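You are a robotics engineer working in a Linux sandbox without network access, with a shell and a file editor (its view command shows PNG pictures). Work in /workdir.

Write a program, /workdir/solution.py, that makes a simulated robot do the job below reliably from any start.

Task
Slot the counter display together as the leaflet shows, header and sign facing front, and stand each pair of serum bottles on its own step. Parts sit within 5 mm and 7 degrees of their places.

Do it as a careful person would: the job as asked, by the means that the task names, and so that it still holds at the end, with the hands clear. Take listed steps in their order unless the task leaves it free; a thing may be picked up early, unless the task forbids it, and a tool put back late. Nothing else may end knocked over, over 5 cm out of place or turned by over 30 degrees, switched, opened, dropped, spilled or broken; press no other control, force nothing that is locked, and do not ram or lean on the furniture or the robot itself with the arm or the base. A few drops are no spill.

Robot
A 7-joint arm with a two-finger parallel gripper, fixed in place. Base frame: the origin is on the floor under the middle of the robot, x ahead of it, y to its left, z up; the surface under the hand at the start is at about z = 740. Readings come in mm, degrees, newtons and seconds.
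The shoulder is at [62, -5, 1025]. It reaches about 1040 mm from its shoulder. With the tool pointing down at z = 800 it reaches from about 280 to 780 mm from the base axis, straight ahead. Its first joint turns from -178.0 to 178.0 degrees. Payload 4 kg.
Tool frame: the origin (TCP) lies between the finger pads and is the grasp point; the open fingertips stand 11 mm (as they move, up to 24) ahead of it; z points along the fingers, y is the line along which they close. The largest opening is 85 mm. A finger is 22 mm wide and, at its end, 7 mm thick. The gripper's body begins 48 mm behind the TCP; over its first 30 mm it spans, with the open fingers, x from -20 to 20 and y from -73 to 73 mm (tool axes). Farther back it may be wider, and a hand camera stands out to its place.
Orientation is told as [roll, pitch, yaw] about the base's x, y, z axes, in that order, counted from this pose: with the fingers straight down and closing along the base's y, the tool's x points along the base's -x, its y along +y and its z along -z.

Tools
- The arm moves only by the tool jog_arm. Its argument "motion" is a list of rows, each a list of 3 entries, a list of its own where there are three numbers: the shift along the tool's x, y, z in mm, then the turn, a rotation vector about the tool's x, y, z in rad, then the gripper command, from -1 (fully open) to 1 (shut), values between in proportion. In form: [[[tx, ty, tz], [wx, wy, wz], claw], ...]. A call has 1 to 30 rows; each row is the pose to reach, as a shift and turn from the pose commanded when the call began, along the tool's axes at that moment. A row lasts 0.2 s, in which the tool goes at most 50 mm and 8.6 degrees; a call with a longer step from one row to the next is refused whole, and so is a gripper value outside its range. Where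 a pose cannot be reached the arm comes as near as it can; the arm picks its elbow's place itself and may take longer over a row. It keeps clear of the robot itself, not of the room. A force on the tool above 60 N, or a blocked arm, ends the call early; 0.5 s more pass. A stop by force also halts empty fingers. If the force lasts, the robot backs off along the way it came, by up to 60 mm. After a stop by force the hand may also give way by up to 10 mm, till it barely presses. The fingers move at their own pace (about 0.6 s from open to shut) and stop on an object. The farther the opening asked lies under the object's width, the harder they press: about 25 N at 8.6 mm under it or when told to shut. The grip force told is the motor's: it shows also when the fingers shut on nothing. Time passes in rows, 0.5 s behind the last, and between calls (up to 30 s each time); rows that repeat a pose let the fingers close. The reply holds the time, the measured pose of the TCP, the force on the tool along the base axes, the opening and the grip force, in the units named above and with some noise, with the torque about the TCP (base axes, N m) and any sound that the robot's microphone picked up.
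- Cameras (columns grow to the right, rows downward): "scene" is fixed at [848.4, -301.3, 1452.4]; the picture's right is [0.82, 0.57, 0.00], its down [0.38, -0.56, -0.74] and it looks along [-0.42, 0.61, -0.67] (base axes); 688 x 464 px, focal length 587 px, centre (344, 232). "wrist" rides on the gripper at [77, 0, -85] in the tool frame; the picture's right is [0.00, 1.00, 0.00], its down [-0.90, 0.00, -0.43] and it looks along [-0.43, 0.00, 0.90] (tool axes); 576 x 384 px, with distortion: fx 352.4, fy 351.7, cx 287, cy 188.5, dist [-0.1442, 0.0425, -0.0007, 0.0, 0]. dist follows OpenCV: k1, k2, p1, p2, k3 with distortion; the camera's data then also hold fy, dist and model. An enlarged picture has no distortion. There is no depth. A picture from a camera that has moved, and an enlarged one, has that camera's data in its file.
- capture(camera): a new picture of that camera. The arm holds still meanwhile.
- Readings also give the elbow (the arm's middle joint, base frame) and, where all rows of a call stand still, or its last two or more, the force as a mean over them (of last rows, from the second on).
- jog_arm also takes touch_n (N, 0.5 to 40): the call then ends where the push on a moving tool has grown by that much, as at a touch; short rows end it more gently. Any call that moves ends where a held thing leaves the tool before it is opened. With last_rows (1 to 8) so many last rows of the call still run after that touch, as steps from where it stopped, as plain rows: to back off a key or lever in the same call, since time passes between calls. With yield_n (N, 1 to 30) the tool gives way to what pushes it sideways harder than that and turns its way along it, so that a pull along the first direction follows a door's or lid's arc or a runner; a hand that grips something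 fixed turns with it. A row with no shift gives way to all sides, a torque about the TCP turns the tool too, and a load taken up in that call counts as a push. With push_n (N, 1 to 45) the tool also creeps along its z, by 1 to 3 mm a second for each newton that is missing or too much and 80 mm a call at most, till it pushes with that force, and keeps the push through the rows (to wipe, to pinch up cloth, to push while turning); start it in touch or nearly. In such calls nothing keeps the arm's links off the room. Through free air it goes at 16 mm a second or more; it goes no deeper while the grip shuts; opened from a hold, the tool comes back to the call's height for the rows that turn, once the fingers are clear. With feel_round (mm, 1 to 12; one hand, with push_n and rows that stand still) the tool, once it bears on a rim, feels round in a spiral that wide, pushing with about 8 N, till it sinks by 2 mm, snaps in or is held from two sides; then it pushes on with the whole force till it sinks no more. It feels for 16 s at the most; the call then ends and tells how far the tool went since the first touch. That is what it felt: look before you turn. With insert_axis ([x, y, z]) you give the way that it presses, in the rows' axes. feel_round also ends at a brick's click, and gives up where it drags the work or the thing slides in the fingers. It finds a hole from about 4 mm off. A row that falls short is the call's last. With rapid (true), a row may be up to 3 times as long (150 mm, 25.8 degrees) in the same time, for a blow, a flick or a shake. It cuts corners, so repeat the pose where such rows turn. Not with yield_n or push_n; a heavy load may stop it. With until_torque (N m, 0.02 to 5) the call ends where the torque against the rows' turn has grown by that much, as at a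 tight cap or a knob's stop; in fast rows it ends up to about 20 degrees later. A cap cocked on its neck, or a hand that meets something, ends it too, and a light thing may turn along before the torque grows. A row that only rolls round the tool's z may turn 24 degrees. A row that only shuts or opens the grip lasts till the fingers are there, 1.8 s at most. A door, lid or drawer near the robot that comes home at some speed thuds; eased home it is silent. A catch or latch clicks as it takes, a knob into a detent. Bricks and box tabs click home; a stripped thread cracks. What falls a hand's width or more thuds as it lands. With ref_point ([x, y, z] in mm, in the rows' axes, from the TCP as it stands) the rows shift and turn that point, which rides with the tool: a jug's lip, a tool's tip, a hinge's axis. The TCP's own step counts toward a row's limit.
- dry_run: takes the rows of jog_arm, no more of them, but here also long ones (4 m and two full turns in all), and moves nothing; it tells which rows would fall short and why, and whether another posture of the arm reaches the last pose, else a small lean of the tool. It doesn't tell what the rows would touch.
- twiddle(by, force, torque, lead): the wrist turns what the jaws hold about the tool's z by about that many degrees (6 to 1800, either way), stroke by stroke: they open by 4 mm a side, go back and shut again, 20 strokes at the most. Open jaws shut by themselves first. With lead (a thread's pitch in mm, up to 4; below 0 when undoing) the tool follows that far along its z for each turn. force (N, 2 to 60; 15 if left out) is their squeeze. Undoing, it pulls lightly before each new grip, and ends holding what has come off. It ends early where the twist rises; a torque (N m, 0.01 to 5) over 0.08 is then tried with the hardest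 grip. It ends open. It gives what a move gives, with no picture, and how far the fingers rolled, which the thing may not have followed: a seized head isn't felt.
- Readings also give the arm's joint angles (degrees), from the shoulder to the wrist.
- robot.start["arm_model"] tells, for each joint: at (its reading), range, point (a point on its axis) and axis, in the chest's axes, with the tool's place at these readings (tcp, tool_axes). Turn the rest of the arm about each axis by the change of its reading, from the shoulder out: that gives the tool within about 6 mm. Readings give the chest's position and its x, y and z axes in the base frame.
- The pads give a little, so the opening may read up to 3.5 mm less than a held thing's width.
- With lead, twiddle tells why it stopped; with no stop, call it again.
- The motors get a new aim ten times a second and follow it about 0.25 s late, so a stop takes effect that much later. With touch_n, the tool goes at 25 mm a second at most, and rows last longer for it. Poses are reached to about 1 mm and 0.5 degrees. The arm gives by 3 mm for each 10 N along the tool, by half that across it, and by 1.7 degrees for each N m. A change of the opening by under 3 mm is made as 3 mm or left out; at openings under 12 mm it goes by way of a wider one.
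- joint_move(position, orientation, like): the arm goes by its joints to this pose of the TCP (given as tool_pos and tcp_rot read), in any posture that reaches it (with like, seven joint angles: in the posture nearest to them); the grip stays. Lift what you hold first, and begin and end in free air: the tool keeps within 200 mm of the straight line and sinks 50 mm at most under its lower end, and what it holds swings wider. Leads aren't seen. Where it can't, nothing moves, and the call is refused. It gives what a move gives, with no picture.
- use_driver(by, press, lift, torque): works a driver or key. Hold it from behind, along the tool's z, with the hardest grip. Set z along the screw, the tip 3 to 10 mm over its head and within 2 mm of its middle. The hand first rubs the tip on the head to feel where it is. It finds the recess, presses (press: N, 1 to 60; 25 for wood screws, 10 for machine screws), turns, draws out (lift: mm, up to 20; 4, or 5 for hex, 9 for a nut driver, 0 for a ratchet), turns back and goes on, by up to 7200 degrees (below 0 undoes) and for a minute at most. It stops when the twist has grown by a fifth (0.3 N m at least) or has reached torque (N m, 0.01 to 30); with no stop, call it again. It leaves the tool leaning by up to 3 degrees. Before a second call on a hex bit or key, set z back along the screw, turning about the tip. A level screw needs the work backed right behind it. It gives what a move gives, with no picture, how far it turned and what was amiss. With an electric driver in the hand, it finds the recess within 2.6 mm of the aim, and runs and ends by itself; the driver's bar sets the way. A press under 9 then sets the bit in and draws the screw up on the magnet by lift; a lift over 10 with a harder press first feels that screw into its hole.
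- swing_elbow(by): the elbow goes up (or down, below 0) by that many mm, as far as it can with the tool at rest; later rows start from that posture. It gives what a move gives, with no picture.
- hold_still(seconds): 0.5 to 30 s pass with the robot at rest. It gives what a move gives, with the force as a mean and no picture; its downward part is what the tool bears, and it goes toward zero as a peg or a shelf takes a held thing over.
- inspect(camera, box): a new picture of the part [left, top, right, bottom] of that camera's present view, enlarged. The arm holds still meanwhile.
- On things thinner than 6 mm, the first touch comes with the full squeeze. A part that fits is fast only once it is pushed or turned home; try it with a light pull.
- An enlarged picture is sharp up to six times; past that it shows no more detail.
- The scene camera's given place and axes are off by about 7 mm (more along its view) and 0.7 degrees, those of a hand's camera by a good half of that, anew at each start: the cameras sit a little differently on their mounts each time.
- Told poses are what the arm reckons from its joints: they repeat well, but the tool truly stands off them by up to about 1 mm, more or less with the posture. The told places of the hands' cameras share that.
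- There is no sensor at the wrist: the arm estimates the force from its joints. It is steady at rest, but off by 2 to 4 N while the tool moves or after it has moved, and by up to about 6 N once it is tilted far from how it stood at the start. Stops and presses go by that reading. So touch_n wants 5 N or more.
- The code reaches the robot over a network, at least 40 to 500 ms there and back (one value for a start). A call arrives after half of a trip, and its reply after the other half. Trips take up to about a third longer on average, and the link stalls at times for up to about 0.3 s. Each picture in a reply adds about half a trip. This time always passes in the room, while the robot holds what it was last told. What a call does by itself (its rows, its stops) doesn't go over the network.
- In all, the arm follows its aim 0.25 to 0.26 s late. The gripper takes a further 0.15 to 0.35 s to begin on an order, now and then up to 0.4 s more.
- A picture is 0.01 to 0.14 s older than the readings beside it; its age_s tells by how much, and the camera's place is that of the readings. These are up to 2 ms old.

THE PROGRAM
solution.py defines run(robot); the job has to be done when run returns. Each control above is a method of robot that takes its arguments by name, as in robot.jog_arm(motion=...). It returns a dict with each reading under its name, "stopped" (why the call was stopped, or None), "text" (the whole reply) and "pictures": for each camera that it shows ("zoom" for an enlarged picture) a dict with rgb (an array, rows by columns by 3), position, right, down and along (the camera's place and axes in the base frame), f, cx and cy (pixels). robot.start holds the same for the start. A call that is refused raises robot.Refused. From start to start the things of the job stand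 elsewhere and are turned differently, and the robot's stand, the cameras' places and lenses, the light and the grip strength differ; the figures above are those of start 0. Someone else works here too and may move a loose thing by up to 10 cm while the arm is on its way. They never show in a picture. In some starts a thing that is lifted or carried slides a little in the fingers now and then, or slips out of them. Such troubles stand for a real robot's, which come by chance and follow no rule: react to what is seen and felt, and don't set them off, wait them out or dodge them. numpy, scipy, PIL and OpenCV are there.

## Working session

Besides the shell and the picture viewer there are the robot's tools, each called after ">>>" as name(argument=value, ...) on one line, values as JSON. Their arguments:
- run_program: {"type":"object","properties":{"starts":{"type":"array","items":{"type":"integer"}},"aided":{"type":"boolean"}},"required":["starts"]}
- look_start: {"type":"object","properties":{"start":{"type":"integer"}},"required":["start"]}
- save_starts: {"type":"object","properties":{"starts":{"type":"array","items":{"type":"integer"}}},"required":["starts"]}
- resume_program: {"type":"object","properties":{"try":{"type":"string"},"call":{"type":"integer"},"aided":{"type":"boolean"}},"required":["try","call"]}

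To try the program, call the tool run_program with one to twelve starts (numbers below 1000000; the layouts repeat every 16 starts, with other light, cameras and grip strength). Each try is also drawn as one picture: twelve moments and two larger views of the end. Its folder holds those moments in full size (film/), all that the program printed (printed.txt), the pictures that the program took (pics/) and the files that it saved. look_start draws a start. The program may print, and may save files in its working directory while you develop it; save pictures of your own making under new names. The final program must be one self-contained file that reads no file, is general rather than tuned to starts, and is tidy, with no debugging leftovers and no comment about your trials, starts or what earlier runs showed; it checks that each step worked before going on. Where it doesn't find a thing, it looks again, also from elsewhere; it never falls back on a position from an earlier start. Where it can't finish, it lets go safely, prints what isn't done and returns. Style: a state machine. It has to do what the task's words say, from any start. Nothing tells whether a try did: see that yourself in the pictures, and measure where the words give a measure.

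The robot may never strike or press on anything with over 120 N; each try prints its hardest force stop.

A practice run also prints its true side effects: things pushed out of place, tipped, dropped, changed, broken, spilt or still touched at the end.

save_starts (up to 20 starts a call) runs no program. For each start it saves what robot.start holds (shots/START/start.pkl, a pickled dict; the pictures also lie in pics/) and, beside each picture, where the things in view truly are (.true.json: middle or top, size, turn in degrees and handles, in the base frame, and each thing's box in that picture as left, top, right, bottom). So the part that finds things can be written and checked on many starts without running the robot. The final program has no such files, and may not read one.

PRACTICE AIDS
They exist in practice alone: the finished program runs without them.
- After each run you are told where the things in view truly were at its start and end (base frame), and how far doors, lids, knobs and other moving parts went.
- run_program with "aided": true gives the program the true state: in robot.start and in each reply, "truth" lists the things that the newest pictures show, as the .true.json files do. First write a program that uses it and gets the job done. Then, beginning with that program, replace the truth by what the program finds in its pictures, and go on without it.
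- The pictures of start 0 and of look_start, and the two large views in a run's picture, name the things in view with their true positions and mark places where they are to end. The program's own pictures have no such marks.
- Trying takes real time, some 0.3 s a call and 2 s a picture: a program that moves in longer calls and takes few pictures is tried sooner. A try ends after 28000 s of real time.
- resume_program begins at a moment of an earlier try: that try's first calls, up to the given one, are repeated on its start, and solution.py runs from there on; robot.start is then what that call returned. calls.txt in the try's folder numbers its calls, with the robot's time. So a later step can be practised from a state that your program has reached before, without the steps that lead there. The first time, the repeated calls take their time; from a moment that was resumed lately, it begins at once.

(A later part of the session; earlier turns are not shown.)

```bash
cd /workdir; ls; wc -l src/* tools/*; cat src/a_geometry.py
```

```text
pics
runs
shots
solution.py
src
start0
tools
view
  382 src/a_geometry.py
  323 src/b_vision.py
  124 tools/aided.py
   12 tools/anom.py
   46 tools/base.py
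   45 tools/cal0.py
   30 tools/col.py
   31 tools/dev.py
    2 tools/log.txt
    8 tools/mont.py
   17 tools/r1.py
    8 tools/t1.py
   15 tools/tab.py
   20 tools/vt.py
    2 tools/x0.npy
 1065 total
"""Slots a card counter display together and stands six serum bottles on its steps.

Every part is found by fitting its model to the camera pictures. A state machine
takes the parts in the leaflet's order: find, pick, carry, insert, check.
Lengths are in mm, angles in degrees, poses are 4 x 4 matrices in the base frame.
"""
import re
from dataclasses import dataclass
from enum import Enum, auto
from functools import cached_property

import cv2
import numpy as np
from scipy.spatial.transform import Rotation

# ------------------------------------------------------------------ poses

X, Y, Z = np.eye(3)
inv = np.linalg.inv
norm = np.linalg.norm


def unit(v):
    return v / np.maximum(norm(v, axis=-1, keepdims=True), 1e-9)


def shift(*p):
    T = np.eye(4)
    T[:3, 3] = np.ravel(p)
    return T


def turn(axis, degrees=1.0):
    T = np.eye(4)
    T[:3, :3] = Rotation.from_rotvec(np.asarray(axis, float) * degrees, degrees=True).as_matrix()
    return T


def place(T):
    return T[:3, 3]


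def rotvec(T):
    return Rotation.from_matrix(T[:3, :3]).as_rotvec(degrees=True)


def apply(T, points):
    return np.asarray(points, float) @ T[:3, :3].T + T[:3, 3]


def turned_about(point, axis, degrees=1.0):
    return shift(point) @ turn(axis, degrees) @ shift(-np.asarray(point))


def twist(x):
    """The pose that shifts by x[:3] and turns by the rotation vector x[3:]."""
    return shift(x[:3]) @ turn(x[3:])


def offset(A, B):
    """The shift and turn that lead from pose A to pose B, along A's axes."""
    D = inv(A) @ B
    return np.r_[place(D), rotvec(D)]


def between(A, B, share):
    return A @ twist(offset(A, B) * share)


def heading(v):
    return np.degrees(np.arctan2(v[1], v[0]))


def angle(a, b):
    return np.degrees(np.arccos(np.clip(unit(a) @ unit(b), -1, 1)))


def wrap(degrees):
    return (degrees + 180) % 360 - 180


# ------------------------------------------------------------------ solids

class Solids:
    """A set of boxes, some with rounded upright edges, for sight lines and clearances."""

    def __init__(self, poses=(), halves=(), radii=()):
        self.poses = np.reshape(poses, (-1, 4, 4)).astype(float)
        self.halves = np.reshape(halves, (-1, 3)).astype(float)
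        self.radii = np.ravel(radii).astype(float)

    @staticmethod
    def box(xs, ys, zs, radius=0.0):
        ends = np.array([xs, ys, zs], float)
        return Solids(shift(ends.mean(1)), np.ptp(ends, axis=1) / 2, radius)

    @staticmethod
    def join(sets):
        sets = [Solids(), *sets]
        return Solids(np.concatenate([s.poses for s in sets]),
                      np.concatenate([s.halves for s in sets]),
                      np.concatenate([s.radii for s in sets]))

    def at(self, T):
        return Solids(T @ self.poses, self.halves, self.radii)

    def local(self, points):
        return (points[None] - self.poses[:, None, :3, 3]) @ self.poses[:, :3, :3]

    def near(self, centre, radius):
        keep = self.distances(np.array([centre]))[:, 0] < radius
        return Solids(self.poses[keep], self.halves[keep], self.radii[keep])

    def distances(self, points):
        """Signed distance of each point (columns) from each solid (rows)."""
        q = np.abs(self.local(points)) - self.halves[:, None]
        radii = self.radii[:, None]
        across = q[..., :2] + radii[..., None]
        across = norm(np.maximum(across, 0), axis=-1) + np.minimum(across.max(-1), 0) - radii
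        up = q[..., 2]
        outside = np.hypot(np.maximum(across, 0), np.maximum(up, 0))
        return outside + np.minimum(np.maximum(across, up), 0)

    def clearance(self, points):
        centre = points.mean(0)
        near = self.near(centre, norm(points - centre, axis=1).max() + 50)
        return near.distances(points).min(initial=50.0)

    def hide(self, eye, points, grow=0.0):
        """Which of the points lie behind a solid, seen from the eye."""
        halves = (self.halves + grow - 0.3 * self.radii[:, None] * [1, 1, 0])[:, None]
        start = self.local(np.array([eye]))
        ray = self.local(points) - start
        ray[np.abs(ray) < 1e-9] = 1e-9
        a, b = (-halves - start) / ray, (halves - start) / ray
        enter, leave = np.minimum(a, b).max(-1), np.maximum(a, b).min(-1)
        return ((enter < leave) & (enter > 0) & (enter < 1)).any(0)

    def surface(self, spacing):
        """Points spread over the faces of the solids."""
        points = []
        for T, half, radius in zip(self.poses, self.halves, self.radii):
            axes = [np.linspace(-h, h, int(np.ceil(2 * h / spacing)) + 1) for h in half]
            grid = np.stack(np.meshgrid(*axes), -1).reshape(-1, 3)
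            grid = grid[(np.abs(grid) > half - 1e-6).any(1)]
            if radius:
                grid[:, :2] *= radius / np.maximum(norm(grid[:, :2], axis=1, keepdims=True), radius)
            points.append(apply(T, grid))
        return np.concatenate(points)


# ------------------------------------------------------------------ shapes of the parts

KRAFT, CUT, TEAL, WHITE, RED, PINK, PURPLE, YELLOW = range(8)


class Shape:
    """A part's model: points along its edges, each with the face that it bounds, and solids."""

    def __init__(self, name, colour, solids, rests, twins=(np.eye(4),)):
        self.name, self.colour = name, colour
        self.solids = Solids.join(solids)
        self.points = self.solids.surface(10)
        self.rests = rests                  # the turns in which it can lie on a level top
        self.twins = twins                  # the turns that leave it looking the same
        self.round = False
        self.rows = []

    def edge(self, a, b, left, right, both=True, spacing=4.0):
        """An edge from a to b between two faces, each given as (normal, colour)."""
        a, b = np.asarray(a, float), np.asarray(b, float)
        length = norm(b - a)
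        count = max(1, round(length / spacing))
        along = (b - a) / length
        faces = [(left, right, along), (right, left, -along)]
        for (normal, colour), (other, other_colour), way in faces[:1 + both]:
            for share in (np.arange(count) + 0.5) / count:
                self.rows.append([*(a + (b - a) * share), *way, *normal, *other,
                                  colour, other_colour, length / count])

    def plate(self, outline, u, v, half, front, back, rim):
        """An outline (anticlockwise in u, v) drawn out to both sides of its plane."""
        n = np.cross(u, v)
        corners = np.array(outline, float) @ np.array([u, v])
        ends = np.roll(corners, -1, 0)
        normals = np.cross(unit(ends - corners), n)
        rims = np.broadcast_to(rim, len(corners))
        for i, (a, b) in enumerate(zip(corners, ends)):
            facet = (normals[i], rims[i])
            self.edge(a + n * half, b + n * half, (n, front), facet)
            self.edge(b - n * half, a - n * half, (-n, back), facet)
            self.edge(a + n * half, a - n * half, facet, (normals[i - 1], rims[i - 1]))

    def lathe(self, profile, colours, sectors=24):
        """A body turned about z from a profile of (radius, z), bottom to top."""
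        profile = np.array(profile, float)
        steps = unit(np.diff(profile, axis=0))

        def ray(k):
            return turn(Z, 360 * k / sectors)[:3, 0]

        def point(i, k):
            return ray(k) * profile[i, 0] + Z * profile[i, 1]

        def face(i, k):
            return ray(k + 0.5) * steps[i, 1] - Z * steps[i, 0], colours[i]

        for k in range(sectors):
            for i in range(1, len(steps)):
                self.edge(point(i, k), point(i, k + 1), face(i, k), face(i - 1, k))
                if i < len(steps) - 1:
                    self.edge(point(i + 1, k), point(i, k), face(i, k), face(i, k - 1))

    @cached_property
    def edges(self):
        return Edges(np.array(self.rows))

    @cached_property
    def sparse_edges(self):
        """An even sample of the edges of the printed and painted faces."""
        table = self.edges.table[self.edges.colour != CUT]
        count = min(len(table), 400 if self.round else 120)
        share = table[:, 14].sum() / count
        table = table[np.searchsorted(np.cumsum(table[:, 14]), (np.arange(count) + 0.5) * share)]
        table[:, 14] = share
        return Edges(table)


class Edges:
    """Columns of a shape's table of edge points."""

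    def __init__(self, table):
        self.table = table
        self.point, self.along = table[:, 0:3], table[:, 3:6]
        self.normal, self.other = table[:, 6:9], table[:, 9:12]
        self.colour, self.other_colour = table[:, 12].astype(int), table[:, 13].astype(int)
        self.length = table[:, 14]
        self.inward = np.cross(self.normal, self.along)

    def showing(self, eyes):
        """Which points show as an outline or a change of colour; eyes are in the part's frame."""
        def facing(normal):
            return eyes @ normal.T > (normal * self.point).sum(1)
        return facing(self.normal) & (~facing(self.other) | (self.colour != self.other_colour))


UPRIGHT = np.eye(4)
HALF_TURN = turn(Z, 180)
SIDE_X, SIDE_Y, SIDE_SLOT_FLOOR = 70.0, 9.3, -7.0       # in the plinth's frame
SIGN_Y, SIGN_SLOT_FLOOR = -97.8, -1.0
TREADS = [(-61.7, -21.0), (-8.7, 9.0), (44.3, 39.0)]    # y and z in a side's frame
FORK_Y, FORK_FLOOR, FORK_TOP = 79.0, 49.0, 76.0
RECESS_X, RECESS_FLOOR = 32.0, 9.0                      # in a step's frame


def notches(bottom, depth):
    """The lower outline of a part that straddles both sides, from left to right."""
    notch = [(-6.7, 0), (-3.7, 4.5), (-3.7, depth), (3.7, depth), (3.7, 4.5), (6.7, 0)]
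    return [(x + dx, bottom + dz) for x in (-SIDE_X, SIDE_X) for dx, dz in notch]


def make_plinth():
    shape = Shape("plinth", KRAFT, [Solids.box((-100, 100), (-111, 111), (-13, 13))], [UPRIGHT])
    shape.plate([(-100, -111), (100, -111), (100, 111), (-100, 111)], X, Y, 13,
                KRAFT, KRAFT, [TEAL, KRAFT, KRAFT, KRAFT])
    slots = [((x, SIDE_Y, 13), Y, 93, 6.7, 3.7, 4.0) for x in (-SIDE_X, SIDE_X)]
    for middle, axis, reach, mouth, throat, depth in slots + [((0, SIGN_Y, 13), X, 41, 4.6, 2.6, 3.0)]:
        for along in (axis, -axis):
            out = np.cross(Z, along)
            bevel = (unit(Z * (mouth - throat) - out * depth), KRAFT)
            rim, lip = middle + out * mouth, middle + out * throat - Z * depth
            end = middle + along * reach
            shape.edge(rim - along * reach, rim + along * reach, (Z, KRAFT), bevel, False)
            shape.edge(lip - along * reach, lip + along * reach, bevel, (-out, CUT), False)
            shape.edge(end + out * throat, end - out * throat, (Z, KRAFT), (-along, CUT), False, 2)
    return shape


def make_side():
    outline = [(-92, -76), (92, -76), (92, 72), (89, 76), (86, 76), (83, 72), (83, FORK_FLOOR),
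               (75, FORK_FLOOR), (75, 72), (72.3, 76), (69.5, 76), (67, 72)]
    solids = [Solids.box((-3, 3), (67, 92), (-76, FORK_FLOOR)),
              Solids.box((-3, 3), (67, 75), (FORK_FLOOR, FORK_TOP)),
              Solids.box((-3, 3), (83, 92), (FORK_FLOOR, FORK_TOP))]
    for y, z in reversed(TREADS):
        lip = y - 30.3
        outline += [(lip + 53, z), (lip + 7.5, z), (lip + 7.5, z + 6), (lip + 4.8, z + 10),
                    (lip + 2.6, z + 10), (lip, z + 6)]
        solids += [Solids.box((-3, 3), (lip, lip + 53), (-76, z)),
                   Solids.box((-3, 3), (lip + 0.7, lip + 6.8), (z, z + 9))]
    shape = Shape("side", TEAL, solids, [UPRIGHT, turn(Y, 90), turn(Y, -90)])
    shape.plate(outline, Y, Z, 3, TEAL, TEAL, CUT)
    return shape


def make_step():
    solids = [Solids.box((-92, 92), (-22, 22), (3, 15))]
    solids += [Solids.box(xs, ys, (-15, 3)) for xs in ((-92, -74), (-66, 66), (74, 92))
               for ys in ((-22, -17), (17, 22))]
    shape = Shape("step", WHITE, solids, [UPRIGHT, turn(X, 90), turn(X, 180)], (UPRIGHT, HALF_TURN))
    wall = [(-92, -15), *notches(-15, 18), (92, -15)]
    for T in shape.twins:
        x, y = T[:3, 0], T[:3, 1]
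        foot = apply(T, [(u, -22, v) for u, v in wall])
        for a, b in zip(foot, foot[1:]):
            shape.edge(a, b, (-y, WHITE), (np.cross(unit(b - a), -y), CUT), False)
        near, far = apply(T, [(92, -22, 15), (92, 22, 15)])
        shape.edge(near - x * 184, near, (Z, WHITE), (-y, WHITE))
        shape.edge(near, far, (Z, WHITE), (x, CUT), False)
        shape.edge(near - Z * 30, near, (-y, WHITE), (x, CUT), False)
        shape.edge(far, far - Z * 30, (y, WHITE), (x, CUT), False)
        rays = [turn(Z, -a)[:3, 0] for a in np.linspace(0, 360, 33)]
        for a, b in zip(rays, rays[1:]):
            middle = x * RECESS_X + Z * 15
            shape.edge(middle + a * 14, middle + b * 14, (Z, WHITE), (-unit(a + b), CUT), False)
    return shape


def header_top(x):
    return 23.5 + 29 * np.sqrt(1 - (x / 98) ** 2)


def make_header():
    solids = [Solids.box((-x, x), (-3, 3), (low, header_top(x)))
              for x, low in ((98, -32.5), (88, 23), (66, 36), (35, 44))]
    solids += [Solids.box(xs, (-3, 3), (-52.5, -32.5)) for xs in ((-98, -74), (-66, 66), (74, 98))]
    shape = Shape("header", TEAL, solids, [UPRIGHT, turn(X, 90), turn(X, -90)])
    arc = [(x, header_top(x)) for x in 98 * np.cos(np.linspace(0, np.pi, 25))]
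    shape.plate([(-98, -52.5), *notches(-52.5, 20), (98, -52.5), *arc], X, Z, 3, KRAFT, KRAFT, CUT)
    label = np.array([(-92, -3, -26.5), (92, -3, -26.5), (92, -3, 25.5), (-92, -3, 25.5)])
    for a, b in zip(label, np.roll(label, -1, 0)):
        shape.edge(a, b, (-Y, TEAL), (-Y, KRAFT))
    return shape


def make_sign():
    shape = Shape("sign", RED, [Solids.box((-40, 40), (-2, 2), (-21, 21))],
                  [UPRIGHT, turn(X, 90), turn(X, -90)])
    shape.plate([(-40, -21), (40, -21), (40, 21), (-40, 21)], X, Z, 2, RED, WHITE, WHITE)
    return shape


def make_bottle(name, colour):
    solids = [Solids.box((-13, 13), (-13, 13), (-34, 14), 13),
              Solids.box((-8.7, 8.7), (-8.7, 8.7), (14, 34), 8.7)]
    shape = Shape(name + " bottle", colour, solids, [UPRIGHT, turn(Y, 90)])
    shape.round = True
    profile = [(0, -34), (12, -34), (13, -33), (13, -21), (13, -5), (13, 11), (11.7, 14),
               (8.7, 16), (8.7, 33), (7.7, 34), (0, 34)]
    shape.lathe(profile, [colour] * 3 + [WHITE] + [colour] * 6)
    return shape


PLINTH, SIDE, STEP, HEADER, SIGN = make_plinth(), make_side(), make_step(), make_header(), make_sign()
BOTTLES = [make_bottle("pink", PINK), make_bottle("yellow", YELLOW), make_bottle("purple", PURPLE)]


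# ------------------------------------------------------------------ the hand

def tip_reach(opening):
    """How far the fingertips stand ahead of the TCP at an opening."""
    return np.sqrt(57.15 ** 2 - (opening / 2 - 4.9) ** 2) - 32.0


def hand_solids(opening):
    """Fingers, linkage, body, wrist and camera in the tool frame."""
    inner, tip = opening / 2, tip_reach(opening)
    elbow = np.array([0, 62, -66 - opening * 0.2])
    knuckle = np.array([0, inner + 20, tip - 50])
    link = shift((elbow + knuckle) / 2) @ turn(X, heading((knuckle - elbow)[1:]) - 90)
    finger = Solids.join([
        Solids.box((-11, 11), (inner, inner + 7.5), (tip - 24, tip)),
        Solids.box((-11, 11), (inner, inner + 13), (tip - 40, tip - 24)),
        Solids.box((-14, 14), (inner + 2, inner + 25), (tip - 57, tip - 40)),
        Solids(link, (14, 7, norm(knuckle - elbow) / 2 + 5), 0)])
    return Solids.join([
        finger, finger.at(HALF_TURN),
        Solids.box((-20, 20), (-inner - 14, inner + 14), (-78, -48)),
        Solids.box((-38, 38), (-50, 50), (-140, -78)),
        Solids.box((-46, 46), (-46, 46), (-310, -140), 46),
        Solids.box((38, 100), (-24, 24), (-125, -72)),
        Solids.box((40, 100), (-48, 48), (-205, -150))])
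```

```bash
cd /workdir; cat src/b_vision.py
```

```text
from a_geometry import *


# ------------------------------------------------------------------ pictures

# Per colour: middle and spread of log(R/G) and of log(B/G), and the least log brightness.
PALETTE = np.array([(0.14, 0.08, -0.25, 0.10, 3.8),     # kraft
                    (0.11, 0.11, -0.15, 0.13, 3.3),     # cut edge
                    (-0.62, 0.27, 0.01, 0.14, 3.0),     # teal
                    (0.00, 0.07, -0.01, 0.08, 4.1),     # white
                    (0.95, 0.35, -0.12, 0.30, 3.2),     # red
                    (0.40, 0.15, 0.11, 0.09, 3.5),      # pink
                    (0.21, 0.12, 0.44, 0.20, 3.3),      # purple
                    (0.16, 0.14, -0.88, 0.36, 3.3)],    # yellow
                   np.float32)


def tint(rgb):
    logs = np.log(rgb + np.float32(8))
    return logs[..., 0] - logs[..., 1], logs[..., 2] - logs[..., 1], logs.mean(-1)


def likeness(tints, colour):
    """How well pixels match a colour of the palette, from 0 to 1."""
    red, blue, light = tints
    red0, red_spread, blue0, blue_spread, darkest = np.moveaxis(PALETTE[colour], -1, 0)
    apart = ((red - red0) / red_spread) ** 2 + ((blue - blue0) / blue_spread) ** 2
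    return np.clip((light - darkest) * 4 + 0.5, 0, 1) / (1 + (apart / 1.6) ** 3)


class Camera:
    """What has been learnt about one camera: the error of its mount and its colour cast."""

    def __init__(self):
        self.correction = np.eye(4)
        self.gains = np.ones(3, np.float32)


class View:
    """One picture with its camera, and the hand as it stood when the picture was taken."""

    def __init__(self, picture, camera, hand):
        self.camera, self.hand = camera, hand
        self.told = shift(picture["position"])
        left, _, right = np.linalg.svd(np.array([picture[k] for k in ("right", "down", "along")]).T)
        self.told[:3, :3] = left @ right
        self.f, self.fy = picture["f"], picture.get("fy", picture["f"])
        self.cx, self.cy = picture["cx"] - 0.5, picture["cy"] - 0.5
        self.dist = [float(k) for k in picture.get("dist", ())]
        self.image = cv2.GaussianBlur(np.asarray(picture["rgb"], np.float32), (0, 0), 0.7)
        self.height, self.width = self.image.shape[:2]

    @property
    def pose(self):
        return self.told @ self.camera.correction

    @property
    def eye(self):
        return place(self.pose)

    def pixels(self, ahead):
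        """Pixel places of points given in the camera's frame; far outside if not in view."""
        depth = np.maximum(ahead[..., 2], 1)
        x, y = ahead[..., 0] / depth, ahead[..., 1] / depth
        if self.dist:
            k1, k2, p1, p2, k3 = self.dist
            r2 = np.minimum(x * x + y * y, 2)
            scale = 1 + r2 * (k1 + r2 * (k2 + r2 * k3))
            x, y = (x * scale + 2 * p1 * x * y + p2 * (r2 + 2 * x * x),
                    y * scale + 2 * p2 * x * y + p1 * (r2 + 2 * y * y))
        u = np.where(ahead[..., 2] > 5, self.cx + self.f * x, -1e3)
        return np.clip(np.stack([u, self.cy + self.fy * y], -1), -1e4, 1e4)

    def project(self, points):
        return self.pixels(apply(inv(self.pose), points))

    def trace(self, ahead, along):
        """Pixel places of edge points, the way out of their faces, and pixels per mm."""
        at = self.pixels(ahead)
        way = unit(self.pixels(ahead + along * 0.5) - at)
        return at, np.stack([-way[..., 1], way[..., 0]], -1), self.f / np.maximum(ahead[..., 2], 5)

    def holds(self, at, margin=0):
        return ((at[..., 0] > margin) & (at[..., 0] < self.width - 1 - margin)
                & (at[..., 1] > margin) & (at[..., 1] < self.height - 1 - margin))

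    def rgb(self, at):
        grid = np.atleast_3d(at).astype(np.float32) if at.ndim == 3 else at[None].astype(np.float32)
        values = cv2.remap(self.image, grid, None, cv2.INTER_LINEAR, borderMode=cv2.BORDER_REPLICATE)
        return values.reshape(*at.shape[:-1], 3) * self.camera.gains

    @cached_property
    def maps(self):
        """Each colour's likeness over the picture."""
        tints = tint(self.image * self.camera.gains)
        return np.array([cv2.GaussianBlur(likeness(tints, c), (0, 0), 1.0) for c in range(len(PALETTE))])

    @cached_property
    def clear(self):
        """Where the picture isn't covered by the hand."""
        covered = np.zeros((self.height, self.width), np.uint8)
        for solid in zip(self.hand.poses, self.hand.halves, self.hand.radii):
            ahead = apply(inv(self.pose), Solids(*solid).surface(12))
            at = self.pixels(ahead[ahead[:, 2] > 25])
            if len(at) > 2:
                cv2.fillConvexPoly(covered, cv2.convexHull(at.astype(np.int32)), 1)
        return covered == 0

    def look_up(self, at, colour):
        """A colour's likeness at pixel places, and whether the picture tells of them."""
        u = np.clip(at[..., 0] + 0.5, 0, self.width - 1).astype(np.intp)
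        v = np.clip(at[..., 1] + 0.5, 0, self.height - 1).astype(np.intp)
        return self.maps[colour, v, u], self.holds(at) & self.clear[v, u]

    def forget_colours(self):
        self.__dict__.pop("maps", None)


# ------------------------------------------------------------------ fitting models to edges

RESTING = (20, 20, 0.2, 0.1, 0.1, 20)       # how far a pose may be off: shifts, then turns
ANY_POSE = (20, 20, 20, 20, 20, 20)


@dataclass(eq=False)
class Body:
    shape: Shape
    pose: np.ndarray

    @property
    def solids(self):
        return self.shape.solids.at(self.pose)

    @property
    def points(self):
        return apply(self.pose, self.shape.points)


@dataclass
class Fit:
    pose: np.ndarray
    seen: float         # mm of outline that the pictures should show
    support: float      # the share of it that they do show

    def good(self, seen=40, support=0.5):
        return self.seen >= seen and self.support >= support


def match_edges(shape, pose, view, others, reach):
    """Looks across the model's outline for the picture's edges.

    Returns the points, the change of their miss with their place, the miss in mm,
    its uncertainty, the quality of each match and the length that it stands for.
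    """
    edges = shape.edges
    edges = Edges(edges.table[edges.showing(apply(inv(pose), view.eye))])
    to_camera = inv(view.pose) @ pose
    ahead = apply(to_camera, edges.point)
    at, out, scale = view.trace(ahead, edges.along @ to_camera[:3, :3].T)
    points = apply(pose, edges.point)
    keep = view.holds(at, 5)
    if keep.any():
        sight = points[keep] + unit(view.eye - points[keep]) * 1.5
        keep[keep] = ~(view.hand.hide(view.eye, sight, 0.8) | others.hide(view.eye, sight, 0.3)
                       | shape.solids.at(pose).hide(view.eye, sight, -0.7))
    if not keep.any():
        return None
    edges = Edges(edges.table[keep])
    ahead, at, out, scale, points = ahead[keep], at[keep], out[keep], scale[keep], points[keep]

    spread = np.clip(reach * scale, 2.0, 50)
    steps = np.arange(-np.ceil(spread.max()) - 4, np.ceil(spread.max()) + 4.1, 0.5)
    line = at[:, None] + steps[:, None] * out[:, None]
    beside = np.stack([out[:, 1], -out[:, 0]], -1)[:, None]
    rgb = (view.rgb(line - beside) + view.rgb(line) + view.rgb(line + beside)) / 3
    change = norm(rgb[:, 8:-4] - rgb[:, 4:-8], axis=-1)
    light = (rgb[:, 8:-4] + rgb[:, 4:-8]).mean(-1) / 2
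    inside = likeness(tint(rgb[:, 1:-11]), edges.colour[:, None])
    quality = inside * np.tanh(change / (light + 25) * 4)
    quality[:, 1:-1] *= (change[:, 1:-1] >= change[:, :-2]) & (change[:, 1:-1] > change[:, 2:])
    steps = steps[6:-6]
    quality *= (np.abs(steps) <= spread[:, None]) & view.holds(line[:, 6:-6], 2)
    best = (quality * np.exp(-0.7 * (steps / spread[:, None]) ** 2))[:, 1:-1].argmax(1) + 1
    rows = np.arange(len(best))
    before, peak, after = (change[rows, best + k] for k in (-1, 0, 1))
    fine = np.clip(0.25 * (after - before) / np.maximum(2 * peak - before - after, 1e-3), -0.25, 0.25)
    miss = (steps[best] + fine) / scale

    slope = np.stack([((view.pixels(ahead + axis * 0.2) - at) * out).sum(1) for axis in np.eye(3)], 1)
    slope = slope / (0.2 * scale[:, None]) @ view.pose[:3, :3].T
    foreshortened = norm(np.cross(edges.along @ pose[:3, :3].T, unit(view.eye - points)), axis=1)
    return points, slope, miss, np.hypot(0.2, 0.5 / scale), quality[rows, best], edges.length * foreshortened


def refine(bodies, views, freedom=RESTING, others=Solids(), reaches=(5, 3, 2, 1.2, 1.2),
           axes=np.eye(3), cameras=None, level=0.0):
    """Moves models onto the pictures' edges and returns one Fit for each body.

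    freedom tells how far the bodies may be off along the given axes. cameras maps each camera
    that is to be corrected too to its own freedom; level is that of the bodies' common height.
    """
    cameras = cameras or {}
    mounts = {camera: camera.correction for camera in cameras}
    column = {camera: 6 * (len(bodies) + k) for k, camera in enumerate(cameras)}
    spread = np.concatenate([*np.broadcast_to(freedom, (len(bodies), 6)), *cameras.values(), [level]])
    prior = 1 / np.maximum(spread, 1e-3) ** 2
    x = np.zeros(len(spread))

    def pose_of(k):
        start, change = bodies[k].pose, x[6 * k:6 * k + 6]
        moved = turned_about(place(start), axes @ change[3:]) @ start
        return shift(axes @ change[:3] + Z * x[-1]) @ moved

    for reach in reaches:
        poses = [pose_of(k) for k in range(len(bodies))]
        rows, tally = [], np.zeros((len(bodies), 2))
        for k, (body, pose) in enumerate(zip(bodies, poses)):
            rest = Solids.join([others] + [b.shape.solids.at(p) for b, p in zip(bodies, poses) if b is not body])
            rest = rest.near(place(pose), 260)
            for view in views:
                found = match_edges(body.shape, pose, view, rest, reach)
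                if found is None:
                    continue
                points, slope, miss, error, quality, length = found
                J = np.zeros((len(miss), len(x)))
                J[:, 6 * k:6 * k + 3] = slope @ axes
                J[:, 6 * k + 3:6 * k + 6] = np.radians(np.cross(points - place(pose), slope)) @ axes
                J[:, -1] = slope[:, 2]
                if view.camera in cameras:
                    c, R = column[view.camera], view.pose[:3, :3]
                    J[:, c:c + 3] = -slope @ R
                    J[:, c + 3:c + 6] = -np.radians(np.cross(points - view.eye, slope)) @ R
                rows.append(np.c_[J, miss, error, quality ** 2 * length / 8])
                tally[k] += length.sum(), length @ ((quality > 0.25) & (np.abs(miss) < 0.5 + 2 * error))
        if not rows:
            break
        rows = np.concatenate(rows)
        J, (miss, error, weight) = rows[:, :-3], rows[:, -3:].T
        step = np.zeros(len(x))
        for width in (reach, reach / 2, reach / 3, reach / 4):
            scale = np.maximum(1.3 * error, width)
            w = weight / error ** 2 / (1 + ((miss - J @ step) / scale) ** 2) ** 2
            step = np.linalg.solve(J.T @ (J * w[:, None]) + np.diag(prior), J.T @ (w * miss) - prior * x)
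        x += step
        for camera, c in column.items():
            camera.correction = mounts[camera] @ twist(x[c:c + 6])
    return [Fit(pose_of(k), seen, shown / max(seen, 1)) for k, (seen, shown) in enumerate(tally)]


# ------------------------------------------------------------------ searching for parts

def colour_scores(shape, poses, views, depth, others=None):
    """How well each pose puts the model's colours just inside its outline and not outside."""
    edges = shape.sparse_edges
    total = np.zeros(len(poses))
    for view in views:
        shown = np.ones(len(edges.point), bool)
        if others is not None:
            shown = ~others.hide(view.eye, apply(poses[0], edges.point), -1)
        for first in range(0, len(poses), 2000):
            T = (inv(view.pose) @ poses[first:first + 2000]).astype(np.float32)
            R, origin = T[:, :3, :3], T[:, :3, 3]
            eyes = -np.einsum("nij,ni->nj", R, origin)
            n, k = np.nonzero(edges.showing(eyes) & shown)
            ahead = np.einsum("nij,nj->ni", R[n], edges.point[k].astype(np.float32)) + origin[n]
            along = np.einsum("nij,nj->ni", R[n], edges.along[k].astype(np.float32))
            at, out, scale = view.trace(ahead, along)
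            across = out * np.maximum(scale * depth, 1.5)[:, None]
            inner, known = view.look_up(at - across, edges.colour[k])
            outer, _ = view.look_up(at + across, edges.colour[k])
            weight = known * edges.length[k]
            if not shape.round:
                weight = weight * np.clip(4 * (unit(eyes[n] - edges.point[k]) * edges.normal[k]).sum(1), 0, 1)
            total[first:first + len(T)] += np.bincount(n, (inner * (1.3 - outer) - 0.45) * weight, len(T))
    return total


def climb(shape, pose, views, spread, axes=np.eye(3), others=None, rounds=6):
    """Improves a pose's colour score by trying ever smaller random changes."""
    random = np.random.default_rng(0)
    best = pose[None]
    for k in range(rounds):
        change = random.normal(size=(240, 6)) * spread * 0.68 ** k
        change[:len(best)] = 0
        poses = best[np.arange(len(change)) % len(best)]
        turns = Rotation.from_rotvec(change[:, 3:] @ axes.T, degrees=True).as_matrix()
        poses[:, :3, :3] = turns @ poses[:, :3, :3]
        poses[:, :3, 3] += change[:, :3] @ axes.T
        scores = colour_scores(shape, poses, views, max(4.5 * 0.8 ** k, 1.8), others)
        best = poses[np.argsort(-scores)[:6]]
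    return best[0], scores.max()


def resting_poses(shape, rest, views, spots):
    """Poses in one way of lying, at those spots of a top where the part's colour shows."""
    lifted = spots - Z * apply(rest, shape.points)[:, 2].min()
    top = apply(rest, shape.points)[:, 2].max() if shape in (PLINTH, STEP) else 0
    shown, known = np.array([view.look_up(view.project(lifted + Z * top), shape.colour) for view in views]).swapaxes(0, 1)
    lifted = lifted[(shown * known).sum(0) > 0.3 * np.maximum(known.sum(0), 1)]
    span = 1 if shape.round and rest is UPRIGHT else 360 // len(shape.twins)
    turns = np.array([turn(Z, yaw) @ rest for yaw in range(0, span, 10)])
    poses = np.tile(turns, (len(lifted), 1, 1))
    poses[:, :3, 3] = np.repeat(lifted, len(turns), 0)
    return poses


def search(shape, views, spots, rests=(UPRIGHT,), others=Solids(), tilts=False, seeds=5):
    """Finds a part that rests at one of the spots; returns Fits, the likeliest first."""
    poses = np.concatenate([resting_poses(shape, rest, views, spots) for rest in rests])
    if len(others.poses) and len(poses):
        poses = poses[others.distances(poses[:, :3, 3]).min(0) > 0.5]
    if not len(poses):
        return []
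    scores = colour_scores(shape, poses, views, 5.0)
    fits = []
    for _ in range(seeds):
        seed = poses[scores.argmax()]
        alike = np.einsum("nij,ij->n", poses[:, :3, :3], seed[:3, :3]) > 2.6
        scores[alike & (norm(poses[:, :3, 3] - place(seed), axis=1) < 22)] = -np.inf
        pose, score = climb(shape, seed, views, (6, 6, 6, 7, 7, 7) if tilts else (5, 5, 0, 0, 0, 6), others=others)
        if score > 0:
            fits += refine([Body(shape, pose)], views, ANY_POSE if tilts else RESTING, others, (3, 2, 1.2, 1.2))
    return sorted(fits, key=lambda fit: -fit.seen * (fit.support - 0.35))
```

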